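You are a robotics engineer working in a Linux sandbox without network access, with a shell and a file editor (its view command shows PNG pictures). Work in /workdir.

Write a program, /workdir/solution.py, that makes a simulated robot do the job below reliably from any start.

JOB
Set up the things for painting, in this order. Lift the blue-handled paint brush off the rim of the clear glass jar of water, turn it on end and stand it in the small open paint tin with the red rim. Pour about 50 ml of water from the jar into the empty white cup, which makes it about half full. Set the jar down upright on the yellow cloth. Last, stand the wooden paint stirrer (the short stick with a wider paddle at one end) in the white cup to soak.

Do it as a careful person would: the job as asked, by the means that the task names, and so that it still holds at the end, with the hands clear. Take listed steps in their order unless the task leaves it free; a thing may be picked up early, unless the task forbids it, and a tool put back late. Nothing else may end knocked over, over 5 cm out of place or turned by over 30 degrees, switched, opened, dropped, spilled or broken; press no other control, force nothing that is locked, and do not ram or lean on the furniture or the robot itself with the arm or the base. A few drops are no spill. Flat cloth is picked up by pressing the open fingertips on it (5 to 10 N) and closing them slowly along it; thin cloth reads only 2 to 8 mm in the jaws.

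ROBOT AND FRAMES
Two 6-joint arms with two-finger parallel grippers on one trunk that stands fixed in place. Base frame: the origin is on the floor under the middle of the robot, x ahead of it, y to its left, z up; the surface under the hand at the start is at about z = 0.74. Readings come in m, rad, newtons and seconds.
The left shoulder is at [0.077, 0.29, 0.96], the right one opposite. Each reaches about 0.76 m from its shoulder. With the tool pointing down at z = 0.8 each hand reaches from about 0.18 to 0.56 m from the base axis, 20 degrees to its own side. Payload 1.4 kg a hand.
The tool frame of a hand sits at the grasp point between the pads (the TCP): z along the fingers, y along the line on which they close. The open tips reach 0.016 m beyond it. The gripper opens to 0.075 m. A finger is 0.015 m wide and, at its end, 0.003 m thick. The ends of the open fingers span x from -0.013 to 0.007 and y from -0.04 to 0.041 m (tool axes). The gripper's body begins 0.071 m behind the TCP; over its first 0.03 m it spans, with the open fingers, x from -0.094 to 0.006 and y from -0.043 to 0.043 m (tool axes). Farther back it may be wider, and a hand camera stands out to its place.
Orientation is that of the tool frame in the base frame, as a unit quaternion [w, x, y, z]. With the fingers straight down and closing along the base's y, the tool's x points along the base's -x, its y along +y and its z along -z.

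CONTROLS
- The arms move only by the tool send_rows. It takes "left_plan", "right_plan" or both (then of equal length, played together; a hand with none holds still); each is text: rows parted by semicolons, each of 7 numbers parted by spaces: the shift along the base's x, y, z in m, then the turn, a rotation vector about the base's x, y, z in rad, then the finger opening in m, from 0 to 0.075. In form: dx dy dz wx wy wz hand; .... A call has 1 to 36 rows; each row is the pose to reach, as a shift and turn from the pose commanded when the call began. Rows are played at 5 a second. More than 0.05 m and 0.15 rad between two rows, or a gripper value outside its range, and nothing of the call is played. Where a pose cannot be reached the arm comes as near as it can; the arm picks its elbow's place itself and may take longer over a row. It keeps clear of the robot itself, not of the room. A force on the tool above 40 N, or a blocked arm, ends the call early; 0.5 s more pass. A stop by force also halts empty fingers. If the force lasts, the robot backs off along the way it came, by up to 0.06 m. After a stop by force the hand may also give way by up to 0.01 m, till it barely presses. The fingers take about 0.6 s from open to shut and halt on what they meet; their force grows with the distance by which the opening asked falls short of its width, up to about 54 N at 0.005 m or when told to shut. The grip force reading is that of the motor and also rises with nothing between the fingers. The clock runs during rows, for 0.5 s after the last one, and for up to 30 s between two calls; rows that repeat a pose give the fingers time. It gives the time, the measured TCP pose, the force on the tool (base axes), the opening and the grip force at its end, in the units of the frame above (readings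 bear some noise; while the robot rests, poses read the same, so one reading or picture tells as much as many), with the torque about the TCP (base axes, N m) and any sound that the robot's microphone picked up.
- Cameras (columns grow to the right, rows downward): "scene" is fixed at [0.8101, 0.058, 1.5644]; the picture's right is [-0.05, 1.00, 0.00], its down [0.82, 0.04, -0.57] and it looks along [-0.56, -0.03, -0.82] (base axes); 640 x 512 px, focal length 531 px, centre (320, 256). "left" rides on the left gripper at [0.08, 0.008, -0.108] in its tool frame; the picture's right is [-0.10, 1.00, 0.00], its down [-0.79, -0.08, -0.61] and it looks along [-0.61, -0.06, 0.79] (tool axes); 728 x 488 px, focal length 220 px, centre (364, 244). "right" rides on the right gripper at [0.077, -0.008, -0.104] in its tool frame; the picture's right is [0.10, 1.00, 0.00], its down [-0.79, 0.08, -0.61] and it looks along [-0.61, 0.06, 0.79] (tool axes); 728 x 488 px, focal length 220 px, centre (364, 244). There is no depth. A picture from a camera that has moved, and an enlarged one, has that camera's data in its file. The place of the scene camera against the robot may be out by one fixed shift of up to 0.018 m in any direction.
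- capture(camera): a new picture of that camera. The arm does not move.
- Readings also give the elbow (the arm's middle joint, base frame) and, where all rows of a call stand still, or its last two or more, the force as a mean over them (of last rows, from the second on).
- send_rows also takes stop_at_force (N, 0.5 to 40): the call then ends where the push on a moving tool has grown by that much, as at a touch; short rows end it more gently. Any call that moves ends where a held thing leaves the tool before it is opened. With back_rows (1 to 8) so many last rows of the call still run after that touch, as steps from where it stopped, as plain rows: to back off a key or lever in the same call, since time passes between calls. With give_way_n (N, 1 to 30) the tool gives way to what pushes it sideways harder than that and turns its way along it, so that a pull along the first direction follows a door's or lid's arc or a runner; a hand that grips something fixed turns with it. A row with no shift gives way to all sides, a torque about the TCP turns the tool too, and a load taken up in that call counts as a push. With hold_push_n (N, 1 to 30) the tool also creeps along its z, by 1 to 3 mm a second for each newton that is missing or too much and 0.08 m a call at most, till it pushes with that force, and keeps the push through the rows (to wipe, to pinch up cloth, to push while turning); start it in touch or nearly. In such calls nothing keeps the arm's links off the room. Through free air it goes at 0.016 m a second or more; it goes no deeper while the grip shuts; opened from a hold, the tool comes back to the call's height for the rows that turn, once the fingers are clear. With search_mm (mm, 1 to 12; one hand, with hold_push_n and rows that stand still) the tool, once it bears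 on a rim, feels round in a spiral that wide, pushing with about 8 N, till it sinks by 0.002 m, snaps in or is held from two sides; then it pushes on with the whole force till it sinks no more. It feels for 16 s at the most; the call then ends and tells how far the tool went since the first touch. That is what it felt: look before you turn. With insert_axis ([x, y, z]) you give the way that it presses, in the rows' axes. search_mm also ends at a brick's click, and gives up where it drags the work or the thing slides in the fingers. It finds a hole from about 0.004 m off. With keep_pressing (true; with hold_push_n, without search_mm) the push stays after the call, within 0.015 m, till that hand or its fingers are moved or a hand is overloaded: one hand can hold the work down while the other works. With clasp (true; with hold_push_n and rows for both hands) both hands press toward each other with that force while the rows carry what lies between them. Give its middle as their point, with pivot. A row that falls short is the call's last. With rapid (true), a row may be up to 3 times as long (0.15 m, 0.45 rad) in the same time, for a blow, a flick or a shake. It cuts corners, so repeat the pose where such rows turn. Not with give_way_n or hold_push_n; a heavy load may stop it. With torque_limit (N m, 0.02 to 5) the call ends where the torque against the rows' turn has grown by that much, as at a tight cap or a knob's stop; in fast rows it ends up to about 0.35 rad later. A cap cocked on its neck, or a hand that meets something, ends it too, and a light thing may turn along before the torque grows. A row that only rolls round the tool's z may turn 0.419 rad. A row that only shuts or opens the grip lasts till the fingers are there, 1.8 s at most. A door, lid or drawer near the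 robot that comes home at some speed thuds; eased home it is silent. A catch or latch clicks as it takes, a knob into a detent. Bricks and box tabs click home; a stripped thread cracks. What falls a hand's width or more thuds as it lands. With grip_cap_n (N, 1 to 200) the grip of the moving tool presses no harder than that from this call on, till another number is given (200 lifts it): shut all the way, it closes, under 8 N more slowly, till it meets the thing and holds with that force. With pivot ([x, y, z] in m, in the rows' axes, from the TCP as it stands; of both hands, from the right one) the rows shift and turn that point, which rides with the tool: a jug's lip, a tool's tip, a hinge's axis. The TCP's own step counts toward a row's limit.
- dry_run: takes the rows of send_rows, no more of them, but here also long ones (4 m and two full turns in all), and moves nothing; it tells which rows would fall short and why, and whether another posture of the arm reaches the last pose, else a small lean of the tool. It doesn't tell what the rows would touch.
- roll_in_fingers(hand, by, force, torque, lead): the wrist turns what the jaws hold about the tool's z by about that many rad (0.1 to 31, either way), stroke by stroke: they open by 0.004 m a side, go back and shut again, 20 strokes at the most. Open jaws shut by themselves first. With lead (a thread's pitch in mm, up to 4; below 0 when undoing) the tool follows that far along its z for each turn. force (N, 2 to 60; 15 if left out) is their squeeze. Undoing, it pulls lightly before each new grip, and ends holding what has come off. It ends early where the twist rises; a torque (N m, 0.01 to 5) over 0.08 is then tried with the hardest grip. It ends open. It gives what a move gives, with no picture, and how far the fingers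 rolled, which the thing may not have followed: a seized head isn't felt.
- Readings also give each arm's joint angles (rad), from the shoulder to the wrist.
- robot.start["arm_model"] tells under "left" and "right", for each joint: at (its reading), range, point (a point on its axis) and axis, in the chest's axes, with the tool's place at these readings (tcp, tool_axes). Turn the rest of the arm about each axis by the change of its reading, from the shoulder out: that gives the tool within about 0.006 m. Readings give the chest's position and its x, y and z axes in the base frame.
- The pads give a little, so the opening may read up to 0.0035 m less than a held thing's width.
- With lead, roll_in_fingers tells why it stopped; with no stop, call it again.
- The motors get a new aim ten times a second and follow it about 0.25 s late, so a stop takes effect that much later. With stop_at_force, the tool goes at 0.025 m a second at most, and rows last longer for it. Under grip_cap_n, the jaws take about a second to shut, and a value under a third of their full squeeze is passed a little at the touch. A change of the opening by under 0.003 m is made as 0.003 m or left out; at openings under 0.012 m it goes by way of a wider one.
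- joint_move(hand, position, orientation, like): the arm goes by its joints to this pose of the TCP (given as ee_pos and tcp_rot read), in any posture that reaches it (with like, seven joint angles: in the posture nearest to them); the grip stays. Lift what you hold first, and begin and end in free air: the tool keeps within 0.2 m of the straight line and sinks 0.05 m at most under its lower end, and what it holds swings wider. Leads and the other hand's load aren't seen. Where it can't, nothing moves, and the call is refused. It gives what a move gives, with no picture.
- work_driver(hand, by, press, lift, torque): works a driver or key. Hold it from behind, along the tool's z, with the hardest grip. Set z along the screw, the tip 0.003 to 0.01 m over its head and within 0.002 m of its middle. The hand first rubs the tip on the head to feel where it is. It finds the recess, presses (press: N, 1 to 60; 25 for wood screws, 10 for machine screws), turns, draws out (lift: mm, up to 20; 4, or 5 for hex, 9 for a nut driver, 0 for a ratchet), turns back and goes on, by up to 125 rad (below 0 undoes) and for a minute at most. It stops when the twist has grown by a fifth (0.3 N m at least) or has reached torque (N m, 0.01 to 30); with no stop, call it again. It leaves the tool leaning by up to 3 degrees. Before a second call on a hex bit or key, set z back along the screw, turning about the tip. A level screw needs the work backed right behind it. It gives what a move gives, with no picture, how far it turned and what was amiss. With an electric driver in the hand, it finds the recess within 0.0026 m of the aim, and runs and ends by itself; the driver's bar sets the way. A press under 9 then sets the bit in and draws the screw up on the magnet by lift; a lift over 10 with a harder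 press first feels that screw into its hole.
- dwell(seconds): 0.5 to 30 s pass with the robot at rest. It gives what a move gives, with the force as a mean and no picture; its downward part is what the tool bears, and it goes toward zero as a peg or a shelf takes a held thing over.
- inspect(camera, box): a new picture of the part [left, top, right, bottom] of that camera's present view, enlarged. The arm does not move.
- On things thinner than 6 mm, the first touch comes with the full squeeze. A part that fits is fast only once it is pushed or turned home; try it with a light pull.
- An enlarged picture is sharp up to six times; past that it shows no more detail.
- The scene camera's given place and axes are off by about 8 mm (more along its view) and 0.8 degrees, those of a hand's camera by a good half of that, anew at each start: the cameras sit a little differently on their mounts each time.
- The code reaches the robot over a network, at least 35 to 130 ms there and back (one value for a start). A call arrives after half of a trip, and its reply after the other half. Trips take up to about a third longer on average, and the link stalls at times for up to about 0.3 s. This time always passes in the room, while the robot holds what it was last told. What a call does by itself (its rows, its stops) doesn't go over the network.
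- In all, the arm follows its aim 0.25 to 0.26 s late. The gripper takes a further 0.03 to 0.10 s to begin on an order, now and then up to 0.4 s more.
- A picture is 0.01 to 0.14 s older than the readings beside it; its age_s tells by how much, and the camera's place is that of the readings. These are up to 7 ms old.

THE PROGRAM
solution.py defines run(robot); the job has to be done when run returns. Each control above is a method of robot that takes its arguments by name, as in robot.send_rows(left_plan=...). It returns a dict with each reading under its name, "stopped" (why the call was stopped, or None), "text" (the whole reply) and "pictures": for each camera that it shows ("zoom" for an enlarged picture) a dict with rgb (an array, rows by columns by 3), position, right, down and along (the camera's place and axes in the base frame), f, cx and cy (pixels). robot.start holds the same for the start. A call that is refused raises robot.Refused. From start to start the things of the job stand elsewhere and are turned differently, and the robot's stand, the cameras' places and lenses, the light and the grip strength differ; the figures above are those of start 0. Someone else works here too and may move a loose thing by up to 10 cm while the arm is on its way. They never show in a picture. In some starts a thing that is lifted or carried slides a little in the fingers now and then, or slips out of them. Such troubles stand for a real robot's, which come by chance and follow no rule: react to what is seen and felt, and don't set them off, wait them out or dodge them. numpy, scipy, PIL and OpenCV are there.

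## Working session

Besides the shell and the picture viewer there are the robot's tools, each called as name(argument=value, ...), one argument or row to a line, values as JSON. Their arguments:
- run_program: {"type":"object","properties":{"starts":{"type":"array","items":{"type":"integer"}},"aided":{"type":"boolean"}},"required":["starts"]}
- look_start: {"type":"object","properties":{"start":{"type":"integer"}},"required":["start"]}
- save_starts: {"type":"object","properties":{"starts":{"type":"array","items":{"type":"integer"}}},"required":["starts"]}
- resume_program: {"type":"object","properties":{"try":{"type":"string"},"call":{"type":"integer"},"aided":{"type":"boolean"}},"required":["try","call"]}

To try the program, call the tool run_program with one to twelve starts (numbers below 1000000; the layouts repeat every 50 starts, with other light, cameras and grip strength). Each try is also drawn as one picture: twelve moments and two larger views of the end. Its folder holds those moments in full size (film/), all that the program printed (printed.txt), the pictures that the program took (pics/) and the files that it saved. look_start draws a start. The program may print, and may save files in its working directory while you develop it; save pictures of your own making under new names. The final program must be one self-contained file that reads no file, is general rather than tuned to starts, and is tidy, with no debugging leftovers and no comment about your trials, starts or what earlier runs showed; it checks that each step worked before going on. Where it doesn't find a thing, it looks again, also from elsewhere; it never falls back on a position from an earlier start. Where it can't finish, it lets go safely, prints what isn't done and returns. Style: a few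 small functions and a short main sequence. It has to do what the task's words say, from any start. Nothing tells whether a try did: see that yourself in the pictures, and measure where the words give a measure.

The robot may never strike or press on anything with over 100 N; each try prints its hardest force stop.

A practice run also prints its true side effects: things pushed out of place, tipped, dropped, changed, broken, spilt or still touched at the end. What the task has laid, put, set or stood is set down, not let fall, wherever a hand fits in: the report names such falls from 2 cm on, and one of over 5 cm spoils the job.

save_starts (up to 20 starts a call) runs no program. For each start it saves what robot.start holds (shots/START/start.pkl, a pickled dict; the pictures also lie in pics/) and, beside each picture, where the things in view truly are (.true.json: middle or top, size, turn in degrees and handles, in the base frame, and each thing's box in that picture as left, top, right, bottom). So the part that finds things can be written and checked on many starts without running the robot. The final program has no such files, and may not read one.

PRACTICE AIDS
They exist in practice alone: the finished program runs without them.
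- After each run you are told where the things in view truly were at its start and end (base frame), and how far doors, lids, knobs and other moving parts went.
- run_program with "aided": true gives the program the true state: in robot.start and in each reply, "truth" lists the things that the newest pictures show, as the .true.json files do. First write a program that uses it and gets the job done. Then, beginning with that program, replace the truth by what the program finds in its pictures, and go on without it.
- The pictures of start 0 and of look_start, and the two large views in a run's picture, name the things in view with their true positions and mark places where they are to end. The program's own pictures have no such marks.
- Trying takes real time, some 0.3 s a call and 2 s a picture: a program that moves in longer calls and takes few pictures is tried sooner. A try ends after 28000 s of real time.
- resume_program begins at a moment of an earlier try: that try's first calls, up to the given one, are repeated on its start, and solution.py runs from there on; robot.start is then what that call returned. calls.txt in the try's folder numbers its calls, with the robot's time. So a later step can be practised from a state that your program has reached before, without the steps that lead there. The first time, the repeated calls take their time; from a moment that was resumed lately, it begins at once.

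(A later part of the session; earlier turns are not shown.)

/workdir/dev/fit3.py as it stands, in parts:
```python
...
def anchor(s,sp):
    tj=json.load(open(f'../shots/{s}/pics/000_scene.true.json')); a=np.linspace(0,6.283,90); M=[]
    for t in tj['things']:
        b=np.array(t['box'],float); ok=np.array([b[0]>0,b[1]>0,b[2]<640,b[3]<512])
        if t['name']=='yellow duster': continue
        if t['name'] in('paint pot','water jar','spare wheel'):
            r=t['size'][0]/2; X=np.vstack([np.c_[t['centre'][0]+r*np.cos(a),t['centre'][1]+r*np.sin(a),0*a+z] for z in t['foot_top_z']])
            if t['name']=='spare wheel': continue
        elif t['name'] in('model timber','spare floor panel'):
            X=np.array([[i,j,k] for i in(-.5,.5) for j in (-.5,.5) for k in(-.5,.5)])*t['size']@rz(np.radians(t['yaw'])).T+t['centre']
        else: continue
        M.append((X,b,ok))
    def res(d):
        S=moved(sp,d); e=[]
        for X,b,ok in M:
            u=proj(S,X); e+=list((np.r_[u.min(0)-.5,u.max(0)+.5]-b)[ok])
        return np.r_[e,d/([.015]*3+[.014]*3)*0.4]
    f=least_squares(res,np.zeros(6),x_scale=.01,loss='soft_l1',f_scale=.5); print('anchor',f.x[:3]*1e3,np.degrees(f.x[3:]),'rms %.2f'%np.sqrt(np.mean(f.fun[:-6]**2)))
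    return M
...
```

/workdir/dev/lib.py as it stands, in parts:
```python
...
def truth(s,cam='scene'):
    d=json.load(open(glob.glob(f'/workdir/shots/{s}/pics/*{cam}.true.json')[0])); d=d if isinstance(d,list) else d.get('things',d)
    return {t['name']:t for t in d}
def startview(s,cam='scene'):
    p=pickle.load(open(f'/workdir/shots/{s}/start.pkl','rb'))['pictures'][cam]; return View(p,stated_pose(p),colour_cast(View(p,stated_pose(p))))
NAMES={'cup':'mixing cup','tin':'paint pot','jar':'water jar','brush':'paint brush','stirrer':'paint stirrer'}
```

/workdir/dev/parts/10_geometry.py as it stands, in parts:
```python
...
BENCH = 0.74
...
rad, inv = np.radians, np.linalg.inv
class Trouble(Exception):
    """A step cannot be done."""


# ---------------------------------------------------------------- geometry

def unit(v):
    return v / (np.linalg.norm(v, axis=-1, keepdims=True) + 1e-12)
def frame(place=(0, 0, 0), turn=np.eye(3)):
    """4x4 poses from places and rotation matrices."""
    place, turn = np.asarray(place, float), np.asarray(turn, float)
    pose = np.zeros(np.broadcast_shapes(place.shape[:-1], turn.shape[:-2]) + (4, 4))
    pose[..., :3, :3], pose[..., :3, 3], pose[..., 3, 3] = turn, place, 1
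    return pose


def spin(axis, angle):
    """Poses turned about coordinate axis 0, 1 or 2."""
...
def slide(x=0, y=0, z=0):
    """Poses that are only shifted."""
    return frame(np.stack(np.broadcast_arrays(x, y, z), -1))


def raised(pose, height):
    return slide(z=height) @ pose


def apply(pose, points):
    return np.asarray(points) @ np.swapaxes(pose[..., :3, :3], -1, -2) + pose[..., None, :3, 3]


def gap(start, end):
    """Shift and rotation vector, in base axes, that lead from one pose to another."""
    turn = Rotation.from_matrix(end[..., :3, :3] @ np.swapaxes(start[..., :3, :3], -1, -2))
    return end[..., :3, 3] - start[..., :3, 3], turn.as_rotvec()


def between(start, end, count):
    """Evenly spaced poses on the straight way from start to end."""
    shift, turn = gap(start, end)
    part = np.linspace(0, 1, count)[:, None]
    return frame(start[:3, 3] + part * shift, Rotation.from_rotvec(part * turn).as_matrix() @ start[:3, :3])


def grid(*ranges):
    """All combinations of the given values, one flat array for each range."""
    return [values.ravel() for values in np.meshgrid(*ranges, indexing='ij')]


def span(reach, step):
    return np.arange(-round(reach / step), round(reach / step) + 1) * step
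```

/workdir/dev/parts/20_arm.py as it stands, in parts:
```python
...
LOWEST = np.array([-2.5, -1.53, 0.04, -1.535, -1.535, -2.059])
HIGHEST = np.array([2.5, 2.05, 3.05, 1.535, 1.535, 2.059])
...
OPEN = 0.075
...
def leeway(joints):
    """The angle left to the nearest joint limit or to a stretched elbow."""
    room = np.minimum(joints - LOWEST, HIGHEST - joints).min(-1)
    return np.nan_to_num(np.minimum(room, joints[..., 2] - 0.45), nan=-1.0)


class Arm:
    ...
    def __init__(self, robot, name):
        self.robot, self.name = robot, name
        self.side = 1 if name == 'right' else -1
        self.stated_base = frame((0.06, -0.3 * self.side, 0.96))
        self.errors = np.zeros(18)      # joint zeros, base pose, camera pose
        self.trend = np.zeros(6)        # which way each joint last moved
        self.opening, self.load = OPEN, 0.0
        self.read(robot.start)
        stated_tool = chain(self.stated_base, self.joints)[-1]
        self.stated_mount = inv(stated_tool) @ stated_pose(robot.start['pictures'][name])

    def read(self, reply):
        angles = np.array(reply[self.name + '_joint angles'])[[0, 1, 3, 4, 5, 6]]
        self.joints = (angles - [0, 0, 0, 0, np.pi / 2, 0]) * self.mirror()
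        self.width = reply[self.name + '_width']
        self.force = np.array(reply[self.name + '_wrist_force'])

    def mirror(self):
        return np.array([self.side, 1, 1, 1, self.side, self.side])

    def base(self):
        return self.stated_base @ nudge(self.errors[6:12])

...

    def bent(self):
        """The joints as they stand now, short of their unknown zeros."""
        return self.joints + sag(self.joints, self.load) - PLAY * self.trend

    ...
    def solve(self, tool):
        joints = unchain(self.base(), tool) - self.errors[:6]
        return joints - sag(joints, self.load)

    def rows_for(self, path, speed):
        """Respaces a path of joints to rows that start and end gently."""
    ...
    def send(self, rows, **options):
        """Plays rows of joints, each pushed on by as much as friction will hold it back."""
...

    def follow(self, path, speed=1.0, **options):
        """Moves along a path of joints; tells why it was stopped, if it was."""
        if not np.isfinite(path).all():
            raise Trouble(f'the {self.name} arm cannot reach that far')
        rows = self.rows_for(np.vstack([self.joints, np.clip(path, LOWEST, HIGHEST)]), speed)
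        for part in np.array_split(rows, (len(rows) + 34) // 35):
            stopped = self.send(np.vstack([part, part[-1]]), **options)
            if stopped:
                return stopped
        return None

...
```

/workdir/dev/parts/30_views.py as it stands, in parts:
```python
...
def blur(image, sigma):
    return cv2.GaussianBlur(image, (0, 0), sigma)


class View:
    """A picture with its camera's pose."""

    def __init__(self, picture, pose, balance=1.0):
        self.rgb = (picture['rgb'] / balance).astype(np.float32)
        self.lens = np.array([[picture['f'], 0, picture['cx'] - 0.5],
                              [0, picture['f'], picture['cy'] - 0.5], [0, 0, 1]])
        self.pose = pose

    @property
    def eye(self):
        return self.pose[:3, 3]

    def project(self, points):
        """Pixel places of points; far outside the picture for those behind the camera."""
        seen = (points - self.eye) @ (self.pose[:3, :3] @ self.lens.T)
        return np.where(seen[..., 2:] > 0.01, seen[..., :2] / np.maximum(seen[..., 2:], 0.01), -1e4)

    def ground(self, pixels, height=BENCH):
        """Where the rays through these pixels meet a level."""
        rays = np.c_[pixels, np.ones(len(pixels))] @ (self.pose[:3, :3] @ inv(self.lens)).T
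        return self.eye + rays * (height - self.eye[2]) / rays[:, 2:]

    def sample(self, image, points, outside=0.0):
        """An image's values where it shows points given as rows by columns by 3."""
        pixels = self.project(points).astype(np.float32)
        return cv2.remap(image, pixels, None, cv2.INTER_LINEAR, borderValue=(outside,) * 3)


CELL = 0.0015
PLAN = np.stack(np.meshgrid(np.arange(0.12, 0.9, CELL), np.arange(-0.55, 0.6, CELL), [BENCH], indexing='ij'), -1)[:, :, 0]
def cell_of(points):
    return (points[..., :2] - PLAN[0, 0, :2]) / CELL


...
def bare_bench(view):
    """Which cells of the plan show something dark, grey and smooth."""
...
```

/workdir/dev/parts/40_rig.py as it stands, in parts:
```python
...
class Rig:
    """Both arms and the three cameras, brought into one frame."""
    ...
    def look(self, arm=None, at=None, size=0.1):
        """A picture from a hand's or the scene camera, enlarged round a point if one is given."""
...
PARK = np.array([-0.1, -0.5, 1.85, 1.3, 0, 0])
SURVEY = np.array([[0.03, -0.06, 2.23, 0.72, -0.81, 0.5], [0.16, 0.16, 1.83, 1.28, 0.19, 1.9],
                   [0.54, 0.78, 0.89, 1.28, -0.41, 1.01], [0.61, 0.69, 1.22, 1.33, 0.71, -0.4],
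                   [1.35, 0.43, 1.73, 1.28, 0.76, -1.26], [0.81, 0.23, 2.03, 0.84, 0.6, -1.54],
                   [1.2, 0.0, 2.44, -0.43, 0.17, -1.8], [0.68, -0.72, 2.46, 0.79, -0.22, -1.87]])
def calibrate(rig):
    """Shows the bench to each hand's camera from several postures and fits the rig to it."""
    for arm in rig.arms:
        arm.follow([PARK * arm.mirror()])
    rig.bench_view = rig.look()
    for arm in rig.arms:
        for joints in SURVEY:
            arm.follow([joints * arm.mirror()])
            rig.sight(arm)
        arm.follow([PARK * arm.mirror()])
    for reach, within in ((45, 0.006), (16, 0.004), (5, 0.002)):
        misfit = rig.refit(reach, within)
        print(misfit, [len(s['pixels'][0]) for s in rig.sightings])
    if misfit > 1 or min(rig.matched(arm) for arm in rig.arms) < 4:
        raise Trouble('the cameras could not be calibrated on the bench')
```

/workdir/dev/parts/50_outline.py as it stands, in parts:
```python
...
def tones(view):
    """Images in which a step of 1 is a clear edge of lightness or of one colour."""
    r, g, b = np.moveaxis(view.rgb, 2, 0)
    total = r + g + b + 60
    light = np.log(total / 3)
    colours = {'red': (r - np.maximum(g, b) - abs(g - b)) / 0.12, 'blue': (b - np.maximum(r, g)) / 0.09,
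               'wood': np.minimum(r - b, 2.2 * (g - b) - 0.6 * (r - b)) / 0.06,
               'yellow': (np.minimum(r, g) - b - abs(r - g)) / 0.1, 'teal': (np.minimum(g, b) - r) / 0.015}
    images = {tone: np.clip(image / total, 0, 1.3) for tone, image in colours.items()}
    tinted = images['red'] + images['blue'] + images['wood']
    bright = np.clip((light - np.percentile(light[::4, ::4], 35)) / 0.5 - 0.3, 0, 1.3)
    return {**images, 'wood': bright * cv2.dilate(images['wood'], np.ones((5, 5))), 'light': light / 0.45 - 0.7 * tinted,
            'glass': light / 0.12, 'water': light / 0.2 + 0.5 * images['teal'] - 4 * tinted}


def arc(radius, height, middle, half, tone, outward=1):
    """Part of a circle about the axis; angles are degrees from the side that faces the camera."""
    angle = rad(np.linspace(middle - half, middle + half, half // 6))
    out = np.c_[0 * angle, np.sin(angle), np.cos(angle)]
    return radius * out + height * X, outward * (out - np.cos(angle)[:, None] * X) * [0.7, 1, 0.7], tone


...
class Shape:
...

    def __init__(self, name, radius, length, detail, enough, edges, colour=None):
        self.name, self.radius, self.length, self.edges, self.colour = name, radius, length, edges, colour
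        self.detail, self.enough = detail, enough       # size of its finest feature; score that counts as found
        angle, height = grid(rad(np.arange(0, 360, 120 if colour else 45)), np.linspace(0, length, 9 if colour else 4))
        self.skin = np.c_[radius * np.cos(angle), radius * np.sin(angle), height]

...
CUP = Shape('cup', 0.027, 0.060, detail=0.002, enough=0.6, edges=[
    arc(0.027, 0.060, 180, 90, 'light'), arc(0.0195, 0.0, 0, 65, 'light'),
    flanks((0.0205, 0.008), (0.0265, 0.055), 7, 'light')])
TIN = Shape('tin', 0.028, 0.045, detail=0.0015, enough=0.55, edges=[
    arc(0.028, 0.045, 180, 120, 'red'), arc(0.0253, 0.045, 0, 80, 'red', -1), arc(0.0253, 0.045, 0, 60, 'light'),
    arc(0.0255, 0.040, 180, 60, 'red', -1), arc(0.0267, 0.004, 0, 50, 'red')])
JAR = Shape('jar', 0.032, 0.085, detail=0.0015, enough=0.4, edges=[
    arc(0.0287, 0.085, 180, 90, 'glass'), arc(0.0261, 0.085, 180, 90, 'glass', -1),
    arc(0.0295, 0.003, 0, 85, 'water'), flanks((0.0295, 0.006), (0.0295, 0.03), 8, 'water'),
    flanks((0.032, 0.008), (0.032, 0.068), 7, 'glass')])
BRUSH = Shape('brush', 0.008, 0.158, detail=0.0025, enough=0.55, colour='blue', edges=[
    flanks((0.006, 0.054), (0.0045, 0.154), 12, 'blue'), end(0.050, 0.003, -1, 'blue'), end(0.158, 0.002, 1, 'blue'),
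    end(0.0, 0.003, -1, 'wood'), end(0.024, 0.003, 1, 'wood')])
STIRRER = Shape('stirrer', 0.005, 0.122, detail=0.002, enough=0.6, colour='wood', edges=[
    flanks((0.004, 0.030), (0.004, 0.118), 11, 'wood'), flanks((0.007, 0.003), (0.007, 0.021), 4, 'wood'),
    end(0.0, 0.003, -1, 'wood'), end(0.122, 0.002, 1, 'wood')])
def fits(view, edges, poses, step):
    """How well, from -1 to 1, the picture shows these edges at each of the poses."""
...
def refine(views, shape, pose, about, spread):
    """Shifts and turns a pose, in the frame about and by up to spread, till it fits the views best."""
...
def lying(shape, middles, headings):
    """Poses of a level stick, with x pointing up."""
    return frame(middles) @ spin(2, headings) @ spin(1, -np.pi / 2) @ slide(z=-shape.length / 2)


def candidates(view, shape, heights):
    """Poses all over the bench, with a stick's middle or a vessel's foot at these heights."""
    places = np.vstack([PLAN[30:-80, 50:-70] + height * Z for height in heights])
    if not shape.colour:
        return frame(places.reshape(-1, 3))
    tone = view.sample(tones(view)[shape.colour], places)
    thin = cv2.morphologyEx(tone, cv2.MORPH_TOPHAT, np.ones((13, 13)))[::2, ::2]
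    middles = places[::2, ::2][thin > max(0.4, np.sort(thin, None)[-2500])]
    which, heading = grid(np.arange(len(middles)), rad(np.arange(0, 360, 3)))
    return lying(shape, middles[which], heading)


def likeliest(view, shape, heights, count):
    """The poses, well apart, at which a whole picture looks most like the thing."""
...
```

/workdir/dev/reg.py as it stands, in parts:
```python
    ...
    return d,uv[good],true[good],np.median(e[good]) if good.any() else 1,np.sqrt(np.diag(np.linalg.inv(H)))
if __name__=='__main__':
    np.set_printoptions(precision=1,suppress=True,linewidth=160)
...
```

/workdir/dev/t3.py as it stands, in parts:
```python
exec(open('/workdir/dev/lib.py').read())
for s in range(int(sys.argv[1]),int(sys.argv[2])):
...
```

```bash
cd /workdir/dev; python - <<'E'
p='parts/50_outline.py'; s=open(p).read()
a=s.index("    colours = {"); b=s.index("def arc(")
s=s[:a]+'''    red, blue, tan, yellow, teal = (np.maximum(image, 0) / total for image in (
        (r - np.maximum(g, b) - abs(g - b)) / 0.12, (b - np.maximum(r, g)) / 0.09,
        np.minimum(r - b, 2.2 * (g - b) - 0.6 * (r - b)) / 0.06,
        (np.minimum(r, g) - b - abs(r - g)) / 0.1, (np.minimum(g, b) - r) / 0.015))
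    tinted = np.minimum(red + blue + tan, 1.3)
    bright = np.clip((light - np.percentile(light[::4, ::4], 35)) / 0.5 - 0.3, 0, 1.3)
    return {'red': red, 'blue': blue, 'yellow': yellow, 'glass': light / 0.12, 'white': light / 0.45 - 0.7 * tinted,
            'wood': bright * cv2.dilate(np.minimum(tan, 1.3), np.ones((5, 5))),
            'water': light / 0.2 + 0.5 * np.minimum(teal, 1.3) - 4 * tinted}


'''+s[b:]
s=s.replace("'light')","'white')").replace("np.ones((13, 13))","np.ones((15, 15))").replace("thin > max(0.4","thin >= max(0.4")
open(p,'w').write(s)
E
cat > parts/60_bench.py <<'E'
# ---------------------------------------------------------------- the things on the bench

LOOKOUTS = SURVEY[[1, 3, 5]]


def spread_of(shape):
    """By how much a resting thing is shifted and turned in a close search."""
    return np.array([0.012, 0.012, 0, 0, 0, 0.1 if shape.colour else 0])


class Bench:
    """Where the things are, as last seen."""

    def __init__(self, rig):
        self.rig = rig
        self.places = {}
        self.clutter = np.ones(PLAN.shape[:2], np.float32)      # distance to the nearest other object

    def nearest_arm(self, point):
        return self.rig.arms[0 if point[1] > 0 else 1]

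    def views(self, shape, pose, arm):
        """Close views of a thing from the scene camera and from a hand."""
        size = 0.06 + shape.length * (0.9 if shape.colour else 0.7)
        return [self.rig.look(eye, shape.middle(pose), size) for eye in (None, arm)]

    def close_look(self, shape, pose, arm):
        """The best fit near a pose and its score; a lying stick is tried both ways round."""
        views = self.views(shape, pose, arm)
        middle = frame(shape.middle(pose))
        turns = (0, np.pi) if shape.colour else (0,)
        return max((refine(views, shape, middle @ spin(2, turn) @ inv(middle) @ pose, middle, spread_of(shape))
                    for turn in turns), key=lambda fit: fit[1])

    def taken(self, shape, pose):
        """Whether another vessel is known to stand there."""
        return not shape.colour and any(np.linalg.norm(pose[:2, 3] - place[:2, 3]) < 0.04
                                        for other, place in self.places.items() if other is not shape and not other.colour)

    def search(self, shape, eye):
        """Looks for a thing all over one camera's picture, and closely at the likeliest places."""
        heights = {BRUSH: (JAR.length + 0.006, 0.006), STIRRER: (0.004,)}.get(shape, (0,))
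        poses = [pose for pose in likeliest(self.rig.look(eye), shape, heights, 6) if not self.taken(shape, pose)]
        return max((self.close_look(shape, pose, eye or self.nearest_arm(pose[:3, 3])) for pose in poses[:3]),
                   key=lambda fit: fit[1], default=(None, 0))

    def eyes(self):
        """The cameras in turn, and then those of the free hands from other postures."""
        yield from [None] + self.rig.arms
        for joints, arm in itertools.product([PARK, *LOOKOUTS], self.rig.arms):
            if not arm.held:
                travel(self, arm, arm.links(joints * arm.mirror())[-1])
                yield from (None, arm)

    def still_there(self, shape, arm):
        """Checks a thing where it was last seen and updates its place."""
        pose, score = self.close_look(shape, self.places[shape], arm)
        if score >= shape.enough:
            self.places[shape] = pose
        return score >= shape.enough

    def find(self, shape):
        """Finds a thing that stands or lies on the bench, wherever it has got to."""
        if shape in self.places and self.still_there(shape, self.nearest_arm(self.places[shape][:3, 3])):
            return self.places[shape]
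        for eye in self.eyes():
            pose, score = self.search(shape, eye)
            if score >= shape.enough:
                self.places[shape] = pose
                return pose
        raise Trouble(f'the {shape.name} is not to be seen')

    def find_cloth(self):
        """Places on the cloth, and how far each is from the cloth's edge."""
        yellow = np.zeros(PLAN.shape[:2], bool)
        for eye in self.eyes():
            view = self.rig.look(eye)
            yellow |= view.sample(blur(tones(view)['yellow'], 1), PLAN) > 1
            inset = CELL * cv2.distanceTransform(np.pad(yellow, 1).astype(np.uint8), cv2.DIST_L2, 5)[1:-1, 1:-1]
            if inset.max() > 0.06:
                good = inset[::10, ::10] > 0.048
                return PLAN[::10, ::10][good], inset[::10, ::10][good]
        raise Trouble('the cloth is not to be seen')

    def map_clutter(self):
        """Notes where there is something other than bare bench, cloth or the things of the job."""
        free = PLAN[..., 0] < 0.24
        for view in [self.rig.look()] + [sighting['view'] for sighting in self.rig.sightings]:
            free |= (bare_bench(view) > 0) | (view.sample(tones(view)['yellow'], PLAN) > 1)
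        for shape, pose in self.places.items():
            free |= shape.distance(pose, PLAN) < 0.02
        free = cv2.morphologyEx(free.astype(np.uint8), cv2.MORPH_CLOSE, np.ones((6, 6)))
        self.clutter = CELL * cv2.distanceTransform(free, cv2.DIST_L2, 5)

    def distance(self, points, spare):
        """From points to the nearest thing; other objects are taken to be as high as the tin."""
        i, j = np.moveaxis(np.clip(cell_of(points), 0, np.array(self.clutter.shape) - 1).astype(int), -1, 0)
        nearest = np.hypot(self.clutter[i, j], np.maximum(points[..., 2] - BENCH - TIN.length, 0)) + 0.008
        for shape, pose in self.places.items():
            if shape not in spare:
                nearest = np.minimum(nearest, shape.distance(pose, points))
        return nearest


E
cat > parts/70_plan.py <<'E'
# ---------------------------------------------------------------- planning
#
# Parts of the robot are balls (x, y, z, radius) in the frames of the tool and the links.

FINGER = np.array([(0.006, 0.015, 0.0015), (-0.012, 0.015, 0.0015), (0.005, 0.0, 0.003), (-0.02, 0.0, 0.003),
                   (0.002, -0.02, 0.006), (-0.034, -0.018, 0.006), (-0.002, -0.045, 0.01), (-0.05, -0.036, 0.008),
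                   (-0.068, -0.047, 0.009), (-0.085, -0.057, 0.011)])     # x, z and half the thickness
PALM = np.array([(x, y, -0.08, 0.02) for x in (-0.078, -0.044, -0.01) for y in (-0.04, 0, 0.04)]
                + [(-0.044, 0, -0.115, 0.035), (-0.044, 0, -0.16, 0.04),
                   (0.087, 0, -0.118, 0.022), (0.05, 0, -0.125, 0.012), (0.02, 0, -0.13, 0.012)])
WRIST = np.array([(0, 0, 0, 0.045), (-0.06, 0, 0.074, 0.038)])
FOREARM = np.array([(0, 0, 0, 0.05), (-0.06, 0, 0.06, 0.04), (-0.06, 0, 0.12, 0.04), (-0.06, 0, 0.18, 0.04)])
UPPER_ARM = np.array([(0, 0, 0, 0.055), (0, 0, 0.08, 0.04), (0, 0, 0.16, 0.04)])
TRUNK = np.array([(0.06, y, 0.89, 0.05) for y in (-0.3, 0.3)] + [(0, 0, z, 0.045) for z in np.arange(0.9, 1.4, 0.07)])
BEAM_FRONT, BEAM_TOP, SIDEWAYS = 0.16, 0.86, 0.52
AMPLE = 0.025       # a clearance that leaves nothing to be wished


def hand_balls(opening):
    x, z, half = FINGER.T
    return np.vstack([np.c_[x, side * (opening / 2 + half), z, half] for side in (-1, 1)] + [PALM])


def placed(*parts):
    """Centres and radii of balls, given as pairs of poses and the balls that ride on them."""
    return (np.concatenate([apply(pose, balls[:, :3]) for pose, balls in parts], -2),
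            np.concatenate([balls[:, 3] for _, balls in parts]))


def apart(centres, radii, others, other_radii):
    """The least gap between two sets of balls."""
    squares = (centres ** 2).sum(-1)[..., None] + (others ** 2).sum(-1)[..., None, :] \
        - 2 * centres @ np.swapaxes(others, -1, -2)
    return (np.sqrt(np.maximum(squares, 0)) - radii[:, None] - other_radii).min((-1, -2))


def room(bench, arm, joints, opening, held=None, spare=()):
    """The clearance of an arm, and of what it holds, from everything but the spared things."""
    links, other = arm.links(joints), bench.rig.other(arm)
    parts = [(links[-1], hand_balls(opening)), (links[3], WRIST)]
    if held:
        shape, grip = held
        parts.append((links[-1] @ grip, np.c_[shape.skin, np.full(len(shape.skin), 0.002)]))
    centres, radii = placed(*parts)
    x, y, z = np.moveaxis(centres, -1, 0)
    may_touch = np.where((radii < 0.007), AMPLE - 0.003, 0)
    beam = np.hypot(np.maximum(x - BEAM_FRONT, 0), np.maximum(z - BEAM_TOP, 0)) - 0.015
    sides = np.maximum(SIDEWAYS - abs(y), z - 1.06)
    nearest = np.min([bench.distance(centres, spare), z - BENCH + may_touch, beam, sides], 0)
    idle = other.links(other.joints)
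    robot = placed((idle[-1], hand_balls(other.opening)[[0, 9, 10, 19, 24, 29, 30, 31]]), (idle[3], WRIST),
                   (idle[2], FOREARM), (idle[1], UPPER_ARM), (np.eye(4), TRUNK))
    return np.min([(nearest - radii).min(-1), apart(centres, radii, *robot) - 0.01,
                   apart(centres, radii, *placed((links[1], UPPER_ARM))) - 0.01], 0)


def merit(bench, arm, tools, opening, held=None, spare=()):
    """The clearance at tool poses, counted up to what is ample and less near the joints' limits."""
    joints = arm.solve(tools)
    value = AMPLE * np.minimum(leeway(joints) / rad(18), 1)
    reached = np.argwhere(value > 0)
    for first in range(0, len(reached), 2000):
        part = tuple(reached[first:first + 2000].T)
        own = held and (held[0], np.broadcast_to(held[1], tools.shape)[part])
        value[part] = np.minimum(value[part], room(bench, arm, joints[part], opening, own, spare))
    return value


def ways(arm, goal, level):
    """Paths of joints to a pose, over the top at several heights; if level, the tool turns evenly."""
    start = arm.pose()
    for lift in (0, 0.03, 0.06, 0.1, 0.15):
        for top in (lift + max(start[2, 3], goal[2, 3]), None):
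            up, over = (raised(pose, top - pose[2, 3] if top else lift) for pose in (start, goal))
            stops = [arm.solve(up), arm.solve(over)]
            middles = [arm.solve(between(up, over, 30))] + ([] if level else [
                np.linspace(*stops, 30), np.vstack([np.linspace(stop, PARK * arm.mirror(), 20) for stop in stops])[
                    np.r_[0:20, 39:19:-1]]])
            for middle in middles:
                yield np.vstack([arm.solve(between(start, up, 8)), middle, arm.solve(between(over, goal, 8))])


def travel(bench, arm, goal, speed=1.0, spare=()):
    """Takes the hand to a pose by a short way that keeps clear of everything."""
    best, least = None, np.inf
    for path in ways(arm, goal, level=bool(arm.held) and arm.held[0] is JAR):
        if (leeway(path) > min(0, leeway(arm.joints) - 0.01)).all():
            clear = room(bench, arm, path, arm.opening, arm.held, spare)
            steps = abs(np.diff(path, axis=0)).max(1)
            cost = steps @ (1 + (np.maximum(0.045 - clear[1:], 0) / 0.007) ** 2)
            if cost < least and clear.min() > min(0.004, clear[0] - 0.002):
                best, least = path, cost
    if best is None:
        raise Trouble(f'the {arm.name} arm finds no clear way')
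    arm.follow(best, speed)


def park(bench, arm):
    if abs(arm.joints - PARK * arm.mirror()).max() > 0.05:
        travel(bench, arm, arm.links(PARK * arm.mirror())[-1])


E
```

```text
(no output)
```

```bash
cd /workdir/dev; python - <<'E'
p='parts/10_geometry.py'; s=open(p).read()
s=s.replace('''    """A step cannot be done."""
''','''    """A step cannot be done."""


class Retry(Exception):
    """Something has moved, slipped or been in the way; the step may be tried anew."""
''')
s=s.replace('''def apply(pose''','''def backed(tool, distance):
    return tool @ slide(z=-np.asarray(distance))


def apply(pose''')
open(p,'w').write(s)
p='parts/20_arm.py'; s=open(p).read()
s=s.replace('''        self.opening, self.load = OPEN, 0.0
''','''        self.opening = OPEN
        self.held = None                # the shape in the fingers, and its pose in the tool's frame
''')
s=s.replace('''    def bent(self):''','''    @property
    def load(self):
        return self.held[0].mass if self.held else 0.0

    def bent(self):''')
a=s.index("    def follow(")
s=s[:a]+'''    def follow(self, path, speed=1.0):
        """Moves along a path of joints and checks that it got there with what it held."""
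        if not np.isfinite(path).all():
            raise Retry(f'the {self.name} arm cannot reach that far')
        rows = self.rows_for(np.vstack([self.joints, np.clip(path, LOWEST, HIGHEST)]), speed)
        for part in np.array_split(rows, (len(rows) + 34) // 35):
            stopped = self.send(np.vstack([part, part[-1]]))
            if self.held and self.width < self.held[0].least_width:
                name, self.held = self.held[0].name, None
                raise Retry(f'the {name} has slipped out of the fingers')
            if stopped or abs(self.joints - part[-1]).max() > rad(7):
                raise Retry(f'the {self.name} arm was held up ({stopped or "it fell short"})')

    def line(self, tool, speed=0.5):
        self.follow(self.solve(between(self.pose(), tool, 25)[1:]), speed)

    def reach(self, tool, speed=0.5, within=0.002):
        """Goes straight to a pose and corrects what is left over."""
        for _ in range(3):
            self.line(tool, speed)
            if np.linalg.norm(gap(self.pose(), tool)[0]) < within:
                break

    def touch_down(self, depth):
        """Sinks by small steps till the hand stays behind its command; tells whether it did."""
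        top, sunk = self.pose()[2, 3], 0.0
        while sunk < depth:
            self.line(raised(self.pose(), -0.002), 0.2)
            sunk += 0.002
            if sunk - (top - self.pose()[2, 3]) > 0.0035:
                return True
        return False

    def grip(self, opening):
        self.opening = opening
        self.send([self.joints] * 4, grip_cap_n=40)


'''
open(p,'w').write(s)
p='parts/50_outline.py'; s=open(p).read()
s=s.replace("edges, colour=None):","edges, colour=None, mass=0.0):").replace("        angle, height = grid(rad(np.arange(0, 360, 120","        self.mass, self.least_width = mass, 0.003 if colour else 1.7 * radius\n        angle, height = grid(rad(np.arange(0, 360, 120")
s=s.replace("detail=0.0015, enough=0.4, edges","detail=0.0015, enough=0.55, mass=0.3, edges")
open(p,'w').write(s)
p='parts/40_rig.py'; s=open(p).read()
s=s.replace("        print(misfit, [len(s['pixels'][0]) for s in rig.sightings])\n","")
open(p,'w').write(s)
E
cat > parts/80_sticks.py <<'E'
# ---------------------------------------------------------------- picking up

def opening_for(shape):
    return 0.04 if shape.colour else OPEN


def moved(before, after):
    shift, turn = gap(before, after)
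    return np.linalg.norm(shift) > 0.015 or np.linalg.norm(turn) > rad(12)


def approach(grasp):
    """The poses through which a hand goes to a grasp and lifts off from it."""
    return np.stack([backed(grasp, 0.08), backed(grasp, 0.04), grasp, raised(grasp, 0.04)], -3)


def pick_up(bench, arm, shape, grasp):
    """Goes to a thing, looks at it again from close by, grips it and lifts it."""
    planned = bench.places[shape]
    grasp = inv(planned) @ grasp
    arm.opening = opening_for(shape)
    travel(bench, arm, backed(planned @ grasp, 0.08))
    for distance in (0.05, 0.004):
        if not bench.still_there(shape, arm) or moved(planned, bench.places[shape]):
            raise Retry(f'the {shape.name} is not where it was')
        tool = bench.places[shape] @ grasp
        on_bench = tool[2, 3] < BENCH + 0.02
        arm.reach(raised(backed(tool, distance - 0.004), 0.003 * on_bench), 0.4)
    if on_bench:
        arm.touch_down(0.012)
    arm.grip(0)
    if not shape.least_width < arm.width < 2 * shape.radius + 0.005:
        let_go(arm, opening_for(shape))
        raise Retry(f'the fingers missed the {shape.name}')
    arm.held = shape, inv(arm.pose()) @ bench.places.pop(shape)
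    arm.line(raised(arm.pose(), 0.04), 0.3)


def check_grip(bench, arm):
    """Looks how the held thing sits in the fingers now; tells whether it could be seen."""
    (shape, grip), tool = arm.held, arm.pose()
    pose, score = refine(bench.views(shape, tool @ grip, arm), shape, tool @ grip, tool,
                         np.array([0.015, 0.002, 0.015, 0.01, 0.3, 0.01]))
    if score >= shape.enough:
        arm.held = shape, inv(tool) @ pose
    return score >= shape.enough


def tool_for(arm, pose):
    """Where the tool must be to bring the held thing to a pose."""
    return pose @ inv(arm.held[1])


def let_go(arm, opening):
    """Opens the fingers and draws them back."""
    if arm.held:
        arm.grip(min(arm.width + 0.008, opening))
    arm.held = None
    arm.grip(opening)
    arm.line(backed(arm.pose(), 0.07), 0.4)


# ---------------------------------------------------------------- standing a stick in a vessel

LEAN = {TIN: rad(30), CUP: rad(25)}     # a little short of how a stick comes to rest in each
FLOOR = 0.008                           # height of a stick's foot when it is let go
HEADINGS = rad(np.arange(0, 360, 15))


def stick_grasps(stick, place):
    """Grasps of the handle with the fingers slanting toward the foot, and what counts against each."""
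    back, slant, flip = grid([0.022, 0.034], rad([10, 20, 30, 45]), [0, np.pi])
    tools = place @ slide(z=stick.length - back) @ spin(1, -np.pi / 2 - slant) @ spin(2, flip) @ slide(0.003, 0, -0.004)
    lowest = apply(tools, hand_balls(0)[:2, :3])[..., 2].min(-1) - 0.001
    sunk = np.maximum(BENCH - lowest, 0)
    return raised(tools, sunk), np.where(sunk > 0, 0.008 * slant, 0.002 * abs(slant - rad(30))) + 0.1 * abs(back - 0.034)


def stances(vessel, place, heading, twist):
    """A stick over a vessel, at its rim, on its floor, and leaning in it."""
    lean, height = np.array([rad(15)] * 3 + [LEAN[vessel]]), 0.45 * (vessel.length - FLOOR)
    out = (np.array([vessel.length + 0.02 - FLOOR, vessel.length - FLOOR, 0, 0]) - height) / np.cos(lean)
    heading, twist = np.asarray(heading)[..., None], np.asarray(twist)[..., None]
    return frame(place[:3, 3] + (FLOOR + height) * Z) @ spin(2, heading) @ spin(1, lean) @ slide(z=out) @ spin(2, twist)


def best_stance(bench, arm, stick, grip, vessel):
    """The merit and poses of the best way to stand a stick so gripped in the vessel."""
    heading, twist = grid(HEADINGS, [0, np.pi])
    poses = stances(vessel, bench.places[vessel], heading, twist)
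    tools = poses @ inv(grip)
    tools = np.concatenate([tools, backed(tools[:, -1:], 0.07)], 1)
    value = merit(bench, arm, tools, opening_for(stick), spare=[stick]).min(1)
    if JAR in bench.places:
        tips = apply(poses[:, -1], [stick.length * Z])[:, 0]
        away = sum(np.linalg.norm((tips - place)[:, :2], axis=1) * weight
                   for place, weight in ((bench.places[JAR][:3, 3], 1), (arm.base()[:3, 3], 0.5)))
        value -= 0.05 * (away.max() - away) * (value > 0.008)
    return value.max(), poses[value.argmax()]


def best_stick_grasp(bench, stick, vessel):
    """The arm and grasp with which a stick is best picked up and stood in the vessel."""
    place, options = bench.places[stick], []
    tools, against = stick_grasps(stick, place)
    for arm in bench.rig.arms:
        values = merit(bench, arm, approach(tools), opening_for(stick), spare=[stick]).min(1)
        for tool, value, cost in zip(tools[values > 0], values[values > 0], against[values > 0]):
            later = best_stance(bench, arm, stick, inv(tool) @ place, vessel)[0]
            options.append((min(value, later + 0.004) + 0.1 * (value + later) - cost, min(value, later), arm, tool))
    _, value, arm, tool = max(options, key=lambda option: option[0], default=(0, 0, None, None))
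    if value <= 0:
        raise Trouble(f'no hand can bring the {stick.name} to the {vessel.name}')
    return arm, tool


def put_in(bench, arm, vessel):
    """Turns the held stick on end, lowers it into the vessel, leans it over and lets go."""
    stick, planned = arm.held[0], bench.find(vessel)
    value, poses = best_stance(bench, arm, *arm.held, vessel)
    if value <= 0:
        raise Trouble(f'the {stick.name} cannot be brought to the {vessel.name}')
    travel(bench, arm, tool_for(arm, raised(poses[0], 0.01)))
    poses = inv(planned) @ poses
    for pose in poses[:2]:
        grip = arm.held[1]
        check_grip(bench, arm)
        if not bench.still_there(vessel, arm) or moved(planned, bench.places[vessel]):
            raise Retry(f'the {vessel.name} is not where it was')
        arm.reach(tool_for(arm, bench.places[vessel] @ pose), 0.3)
    for pose in poses[2:]:
        arm.reach(tool_for(arm, bench.places[vessel] @ pose), 0.25, within=0.003)
    bench.places[stick] = arm.pose() @ arm.held[1]
    let_go(arm, opening_for(stick))


def stands_in(bench, arm, stick, vessel):
    """Whether the stick is seen to rise out of the vessel; notes how it leans."""
    middle = raised(bench.find(vessel), 0.45 * vessel.length + 0.004)
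    upright = middle @ slide(z=-0.45 * vessel.length / np.cos(LEAN[vessel]))
    views = bench.views(stick, upright, arm)
    heading, lean = grid(rad(np.arange(0, 360, 3)), rad(np.arange(10, 50, 1.5)))
    poses = middle @ spin(2, heading) @ spin(1, lean) @ inv(middle) @ upright
    pose = poses[np.mean([fits(view, stick.edges, poses, 0.003) for view in views], 0).argmax()]
    pose, score = refine(views, stick, pose, middle, np.array([0.006, 0.006, 0.006, 0.08, 0.08, 0]))
    bench.places[stick] = pose
    return score >= 0.7 * stick.enough


def stand_in(bench, stick, vessel):
    """Picks a stick up, unless a hand has it already, and stands it in a vessel."""
    arm = holder(bench, stick)
    if not arm:
        bench.find(vessel)
        bench.find(stick)
        arm, grasp = best_stick_grasp(bench, stick, vessel)
        park(bench, bench.rig.other(arm))
        pick_up(bench, arm, stick, grasp)
    put_in(bench, arm, vessel)
    if not stands_in(bench, arm, stick, vessel):
        del bench.places[stick]
        raise Retry(f'the {stick.name} has not stayed in the {vessel.name}')
    park(bench, arm)


def holder(bench, shape):
    return next((arm for arm in bench.rig.arms if arm.held and arm.held[0] is shape), None)


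E
cat > parts/85_jar.py <<'E'
# ---------------------------------------------------------------- the jar

BORE, LIP, JAR_FLOOR = 0.0295, 0.0265, 0.003
TILTS = rad([15, 30, 45, 60, 75])


def water_in_jar(views, pose):
    """The millilitres in an upright jar, from the ring of the water's surface."""
    heights = np.arange(0.015, 0.072, 0.0002)
    scores = np.mean([fits(view, [arc(BORE, 0, 0, 175, 'glass')], pose @ slide(z=heights), 0.0006) for view in views], 0)
    return 1e6 * np.pi * BORE ** 2 * (heights[scores.argmax()] - JAR_FLOOR)


def tilt_that_leaves(millilitres):
    """The tilt at which the jar holds just so much."""
    across, height = grid(span(BORE, 0.0005), np.arange(JAR_FLOOR, JAR.length, 0.0005) + 0.00025)
    radius = np.interp(height, [0.07, 0.082], [BORE, LIP])
    chord = 2 * np.sqrt(np.maximum(radius ** 2 - across ** 2, 0))
    tilts = rad(np.arange(90, 0, -0.5))[:, None]
    below = (height - JAR.length) * np.cos(tilts) < (across - LIP) * np.sin(tilts)
    return np.interp(millilitres, 1e6 * 0.0005 ** 2 * (below @ chord), tilts[:, 0])


def pouring(cup, heading, tilt):
    """Poses of the jar with its lip over the cup, just high enough to clear the cup's rim."""
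    height = np.minimum((0.011 + 0.018 * np.cos(tilt)) / np.sin(np.maximum(tilt, 0.01)), JAR.length + 0.015)
    return (frame(cup[:3, 3]) @ spin(2, heading) @ slide(-0.009, 0, CUP.length + height)
            @ spin(1, tilt) @ slide(-0.028, 0, -JAR.length))


def best_pour(bench, arm, grip):
    """The merit and heading of the best way to pour with the jar so gripped."""
    tools = pouring(bench.places[CUP], HEADINGS[:, None], TILTS) @ inv(grip)
    values = np.minimum(merit(bench, arm, tools, OPEN, spare=[JAR]),
                        merit(bench, arm, tools, OPEN, (JAR, grip), spare=[JAR, CUP])).min(1)
    values = values + 0.1 * np.minimum(np.roll(values, 1), np.roll(values, -1)).clip(0)
    return values.max(), HEADINGS[values.argmax()]


def best_rest(bench, arm, grip, cloth):
    """The merit and pose of the best place on the cloth for the jar so gripped."""
    spots, insets = cloth
    which, heading = grid(np.argsort(-insets)[:40], HEADINGS)
    poses = frame(spots[which]) @ spin(2, heading)
    values = merit(bench, arm, approach(poses @ inv(grip)), OPEN, spare=[JAR]).min(1)
    values -= 0.15 * (insets.max() - insets[which]) * (values > 0.009)
    return values.max(), poses[values.argmax()]


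def best_jar_grasp(bench, cloth):
    """The arm and grasp with which the jar is best poured from and set on the cloth."""
    place, options = frame(bench.places[JAR][:3, 3]), []
    for arm, down, flip in itertools.product(bench.rig.arms, rad([35, 45, 55, 65]), (0, np.pi)):
        grasp = slide(z=0.048) @ spin(1, np.pi / 2 + down) @ spin(2, flip) @ slide(0.003, 0, 0)
        values = merit(bench, arm, approach(place @ spin(2, HEADINGS) @ grasp), OPEN, spare=[JAR]).min(1)
        values = values + 0.1 * np.minimum(np.roll(values, 1), np.roll(values, -1)).clip(0)
        if values.max() > 0:
            stages = [values.max(), best_pour(bench, arm, inv(grasp))[0], best_rest(bench, arm, inv(grasp), cloth)[0]]
            options.append((min(stages) + 0.1 * sum(stages), min(stages), arm, HEADINGS[values.argmax()], grasp))
    _, value, arm, heading, grasp = max(options, key=lambda option: option[0], default=(0, 0, None, 0, None))
    if value <= 0:
        raise Trouble('no hand can take the jar to the cup and the cloth')
    bench.places[JAR] = place @ spin(2, heading)
    return arm, bench.places[JAR] @ grasp


def take_jar(bench):
    """The arm that holds the jar, after picking it up if need be."""
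    arm = holder(bench, JAR)
    if not arm:
        bench.find(CUP)
        bench.find(JAR)
        arm, grasp = best_jar_grasp(bench, bench.find_cloth())
        bench.water = water_in_jar(bench.views(JAR, bench.places[JAR], arm), bench.places[JAR])
        park(bench, bench.rig.other(arm))
        pick_up(bench, arm, JAR, grasp)
    return arm


def pour(bench):
    arm = take_jar(bench)
    planned = bench.find(CUP)
    value, heading = best_pour(bench, arm, arm.held[1])
    travel(bench, arm, tool_for(arm, pouring(planned, heading, rad(10))), 0.6)
    check_grip(bench, arm)
    if not bench.still_there(CUP, arm) or moved(planned, bench.places[CUP]):
        raise Retry('the cup is not where it was')
    tilt = rad(10)
    first, last = tilt_that_leaves(bench.water), tilt_that_leaves(bench.water - 50)
    print('water', bench.water, np.degrees([first, last]))
    for goal in np.r_[first - rad(8), np.linspace(first - rad(2), last, 6), rad(10)]:
        arm.follow(arm.solve(tool_for(arm, pouring(bench.places[CUP], heading, np.linspace(tilt, goal, 15)))), 0.3)
        tilt = goal
        bench.rig.robot.dwell(seconds=2)
        print('tilt %.1f %.1f' % (np.degrees(goal), np.degrees(np.arccos((arm.pose() @ arm.held[1])[2, 2]))))
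        bench.views(CUP, raised(bench.places[CUP], 0.02), arm)


def set_jar_down(bench):
    arm = take_jar(bench)
    value, pose = best_rest(bench, arm, arm.held[1], bench.find_cloth())
    travel(bench, arm, tool_for(arm, raised(pose, 0.04)), 0.6)
    check_grip(bench, arm)
    arm.reach(tool_for(arm, raised(pose, 0.006)), 0.3)
    print('touch', arm.touch_down(0.03), (arm.pose() @ arm.held[1])[:3, 3])
    bench.places[JAR] = pose
    let_go(arm, OPEN)
    bench.still_there(JAR, arm)
    print('water left', water_in_jar(bench.views(JAR, bench.places[JAR], arm), bench.places[JAR]))
    park(bench, arm)


E
cat > parts/90_main.py <<'E'
# ---------------------------------------------------------------- the job

STEPS = [('stand the brush in the tin', lambda bench: stand_in(bench, BRUSH, TIN)),
         ('pour 50 ml of water into the cup', pour),
         ('set the jar on the cloth', set_jar_down),
         ('stand the stirrer in the cup', lambda bench: stand_in(bench, STIRRER, CUP))]


def persist(step, bench):
    for _ in range(6):
        try:
            return step(bench)
        except Retry as reason:
            print(f'{reason}; trying again')
    raise Trouble('it went wrong too often')


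def survey(rig):
    bench = Bench(rig)
    for shape in (TIN, CUP, BRUSH, JAR, STIRRER):
        bench.find(shape)
    bench.map_clutter()
    return bench


def run(robot):
    rig = Rig(robot)
    calibrate(rig)
    bench = survey(rig)
    for name, step in STEPS:
        persist(step, bench)
        print('done:', name)
E
cat > dbg.py <<'E'


# ===== debug wrapper
import pickle,time,traceback,os,builtins
np.set_printoptions(precision=1,suppress=True,linewidth=200)
LOG=open('log.txt','w'); ST={'truth':{},'n':0,'views':[],'clock':0,'t0':time.time()}
def log(*a): builtins.print('%6.1f'%ST['clock'],*a,file=LOG,flush=True)
def print(*a): log('PRINT',*a); builtins.print(*a)
NAMES={'cup':'mixing cup','tin':'paint pot','jar':'water jar','brush':'paint brush','stirrer':'paint stirrer'}
class Spy:
    def __init__(s,r): s.r=r; s.start=r.start; s.Refused=r.Refused; s.calls=0
    def __getattr__(s,k):
        def f(**kw):
            r=getattr(s.r,k)(**kw); s.calls+=1; ST['clock']=r.get('clock',ST['clock']); ST['calls']=s.calls
            for t in r.get('truth') or []: ST['truth'][t['name']]=t
            if r.get('stopped'): log('STOPPED',r['stopped'])
            if 'sound' in r or 'thud' in r['text']: log('SOUND',r.get('sound'))
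            return r
        return f
_look=Rig.look
def look(self,arm=None,at=None,size=0.1):
    v=_look(self,arm,at,size); v.n=ST['n']; ST['n']+=1; v.cam=arm.name if arm else 'scene'
    if self.bench_view is not None and hasattr(self,'cal'):
        cv2.imwrite('v%03d.jpg'%v.n,np.clip(v.rgb[:,:,::-1],0,255).astype(np.uint8),[1,97]); ST['views'].append(dict(n=v.n,lens=v.lens,pose=v.pose,cam=v.cam,clock=ST['clock']))
    return v
Rig.look=look
_refine=refine; FITS=[]
def refine(views,shape,pose,about,spread):
    p,s=_refine(views,shape,pose,about,spread); t=ST['truth'].get(NAMES[shape.name])
    sh,tu=gap(pose,p); each=[fits(v,shape.edges,p[None],0.7*shape.detail)[0] for v in views]
    FITS.append(dict(views=[v.n for v in views],shape=shape.name,prior=pose,about=about,spread=spread,pose=p,truth=t,each=each))
    log('fit',shape.name,[v.n for v in views],' '.join('%.2f'%e for e in each),'d',sh*1e3,'%.1f'%np.degrees(np.linalg.norm(tu)),'| at',shape.middle(p)*1e3,'tilt %.0f'%np.degrees(np.arccos(np.clip(p[2,2],-1,1))),'| err',(shape.middle(p)-t['centre'])*1e3 if t else '')
    return p,s
def wrap(name,owner=None,res=lambda r,*a:''):
    f=getattr(owner,name) if owner else globals()[name]
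    def g(*a,**k):
        t=time.time(); r=f(*a,**k); log(name,'#%d'%ST.get('calls',0),res(r,*a),'(%.0fs)'%(time.time()-t)); return r
    setattr(owner,name,g) if owner else globals().__setitem__(name,g)
wrap('reach',Arm,lambda r,a,t,*_:(a.name,gap(a.pose(),t)[0]*1e3,'w%.1f'%(a.width*1e3),a.force))
wrap('grip',Arm,lambda r,a,*_:'w%.1f'%(a.width*1e3))
wrap('touch_down',Arm,lambda r,a,*_:(r,a.pose()[:3,3]*1e3,a.force))
wrap('travel',None,lambda r,b,a,*_:(a.name,np.degrees(a.joints)))
wrap('best_stick_grasp',None,lambda r,*_:(r[0].name,np.degrees(r[0].solve(r[1]))))
wrap('best_jar_grasp',None,lambda r,*_:(r[0].name,np.degrees(r[0].solve(r[1])),'down %.0f'%np.degrees(np.arcsin(-r[1][2,2]))))
_cal=calibrate
def calibrate(rig):
    ST['rig']=rig; _cal(rig); rig.cal=True; log('calibrated #%d'%ST['calls'],'%.0fs'%(time.time()-ST['t0']),[len(s['pixels'][0]) for s in rig.sightings])
    pickle.dump(dict(errors=[rig.arms[0].errors,rig.arms[1].errors,rig.scene_errors]),open('cal.pkl','wb'))
_run=run
def run(robot):
    try: _run(Spy(robot))
    except Exception: print(traceback.format_exc()[-900:])
    pickle.dump(dict(views=ST['views'],fits=FITS),open('dbg.pkl','wb')); log('end %.0fs'%(time.time()-ST['t0']))
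E
cat > fake.py <<'E'
# offline planner test on the saved layouts
exec(open('/workdir/dev/lib.py').read())
class R: pass
def world(s):
    r=R(); r.start=pickle.load(open(f'/workdir/shots/{s}/start.pkl','rb')); rig=Rig(r); T=truth(s); b=Bench(rig)
    for a in rig.arms:
        a.joints=PARK*a.mirror()
        def follow(path,speed=1,a=a):
            assert np.isfinite(path).all(); a.joints=path[-1]; a.last=path
        a.follow=follow
    for sh in (CUP,TIN,JAR): b.places[sh]=frame(T[NAMES[sh.name]]['centre'][:2]+[BENCH])
    c=T['paint brush']; b.places[BRUSH]=lying(BRUSH,c['centre'],rad(c['yaw']))
    c=T['paint stirrer']; b.places[STIRRER]=lying(STIRRER,c['centre'],rad(c['yaw']))
    if b.places[BRUSH][1,2]<0: b.places[BRUSH]=lying(BRUSH,T['paint brush']['centre'],rad(T['paint brush']['yaw']+180))
    near=np.full(PLAN.shape[:2],1.0)
    for n,t in T.items():
        if n not in NAMES.values() and 'size' in t:
            L=apply(inv(frame(t['centre'])@spin(2,rad(t['yaw']))),PLAN); near=np.minimum(near,np.hypot(*[np.maximum(abs(L[...,k])-t['size'][k]/2,0) for k in(0,1)]))
    b.clutter=near
    c=T['yellow duster']['centre']; P=PLAN[::10,::10]; ins=0.1-np.linalg.norm((P-c)[...,:2],axis=-1); b.cloth=P[ins>.048],ins[ins>.048]
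    return b
def go(b,a,goal):
    travel(b,a,goal); return room(b,a,a.last,a.opening,a.held).min()*1e3
def stick(b,st,ve):
    a,g=best_stick_grasp(b,st,ve); a.opening=0.04; m=merit(b,a,approach(g),0.04,spare=[st]).min()
    r1=go(b,a,backed(g,0.08)); a.held=st,inv(g)@b.places.pop(st); a.joints=a.solve(raised(g,0.04))
    v,P=best_stance(b,a,*a.held,ve); r2=go(b,a,tool_for(a,raised(P[0],0.01))); t=tool_for(a,P[-1]); a.joints=a.solve(backed(t,0.07)); a.held=None
    b.places[st]=P[-1]; r3=go(b,a,a.links(PARK*a.mirror())[-1])
    return f"{a.name[0]} sl{np.degrees(np.arccos(-g[2,2])):.0f} {m*1e3:.0f}/{v*1e3:.0f} hd{np.degrees(np.arctan2(P[-1][1,2],P[-1][0,2])):.0f} ({r1:.0f},{r2:.0f},{r3:.0f})"
def jar(b):
    a,g=best_jar_grasp(b,b.cloth); a.opening=OPEN; m=merit(b,a,approach(g),OPEN,spare=[JAR]).min(); hd=np.degrees(np.arctan2(g[1,2],g[0,2]))
    r1=go(b,a,backed(g,0.08)); a.held=JAR,inv(g)@b.places.pop(JAR); a.joints=a.solve(raised(g,0.04))
    v,h=best_pour(b,a,a.held[1]); r2=go(b,a,tool_for(a,pouring(b.places[CUP],h,rad(10))))
    w,p=best_rest(b,a,a.held[1],b.cloth); r3=go(b,a,tool_for(a,raised(p,0.04))); a.joints=a.solve(backed(tool_for(a,p),0.07)); a.held=None; b.places[JAR]=p
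    r4=go(b,a,a.links(PARK*a.mirror())[-1])
    return f"{a.name[0]} dn{np.degrees(np.arcsin(-g[2,2])):.0f}{'f' if g[2,0]>0 else ''} hd{hd:.0f},{np.degrees(h):.0f} {m*1e3:.0f}/{v*1e3:.0f}/{w*1e3:.0f} ({r1:.0f},{r2:.0f},{r3:.0f},{r4:.0f})"
if __name__=='__main__':
  for s in eval(sys.argv[1]):
    t=time.time(); out=[]
    try:
        b=world(s); out.append(stick(b,BRUSH,TIN)); out.append(jar(b))
        if s%2: m=frame(STIRRER.middle(b.places[STIRRER])); b.places[STIRRER]=m@spin(2,np.pi)@inv(m)@b.places[STIRRER]
        out.append(stick(b,STIRRER,CUP))
    except (Trouble,KeyError) as e: out.append('!! '+repr(e))
    print(s,' | '.join(out),'%.0fs'%(time.time()-t),flush=True)
E
python fake.py '[0,4,29]'
```

```text
0 l sl20 17/25 hd45 (49,27,48) | l dn55 hd0,225 25/20/25 (26,14,14,18) | l sl10 18/17 hd-120 (49,11,40) 3s
4 l sl10 18/20 hd-75 (49,27,49) | r dn35 hd45,105 20/27/14 (29,14,14,22) | r sl10 21/24 hd-30 (46,27,49) 4s
29 l sl20 17/24 hd-120 (49,27,48) | r dn35 hd30,300 20/16/3 (29,14,14,22) | !! Trouble('no hand can bring the stirrer to the cup') 2s
```

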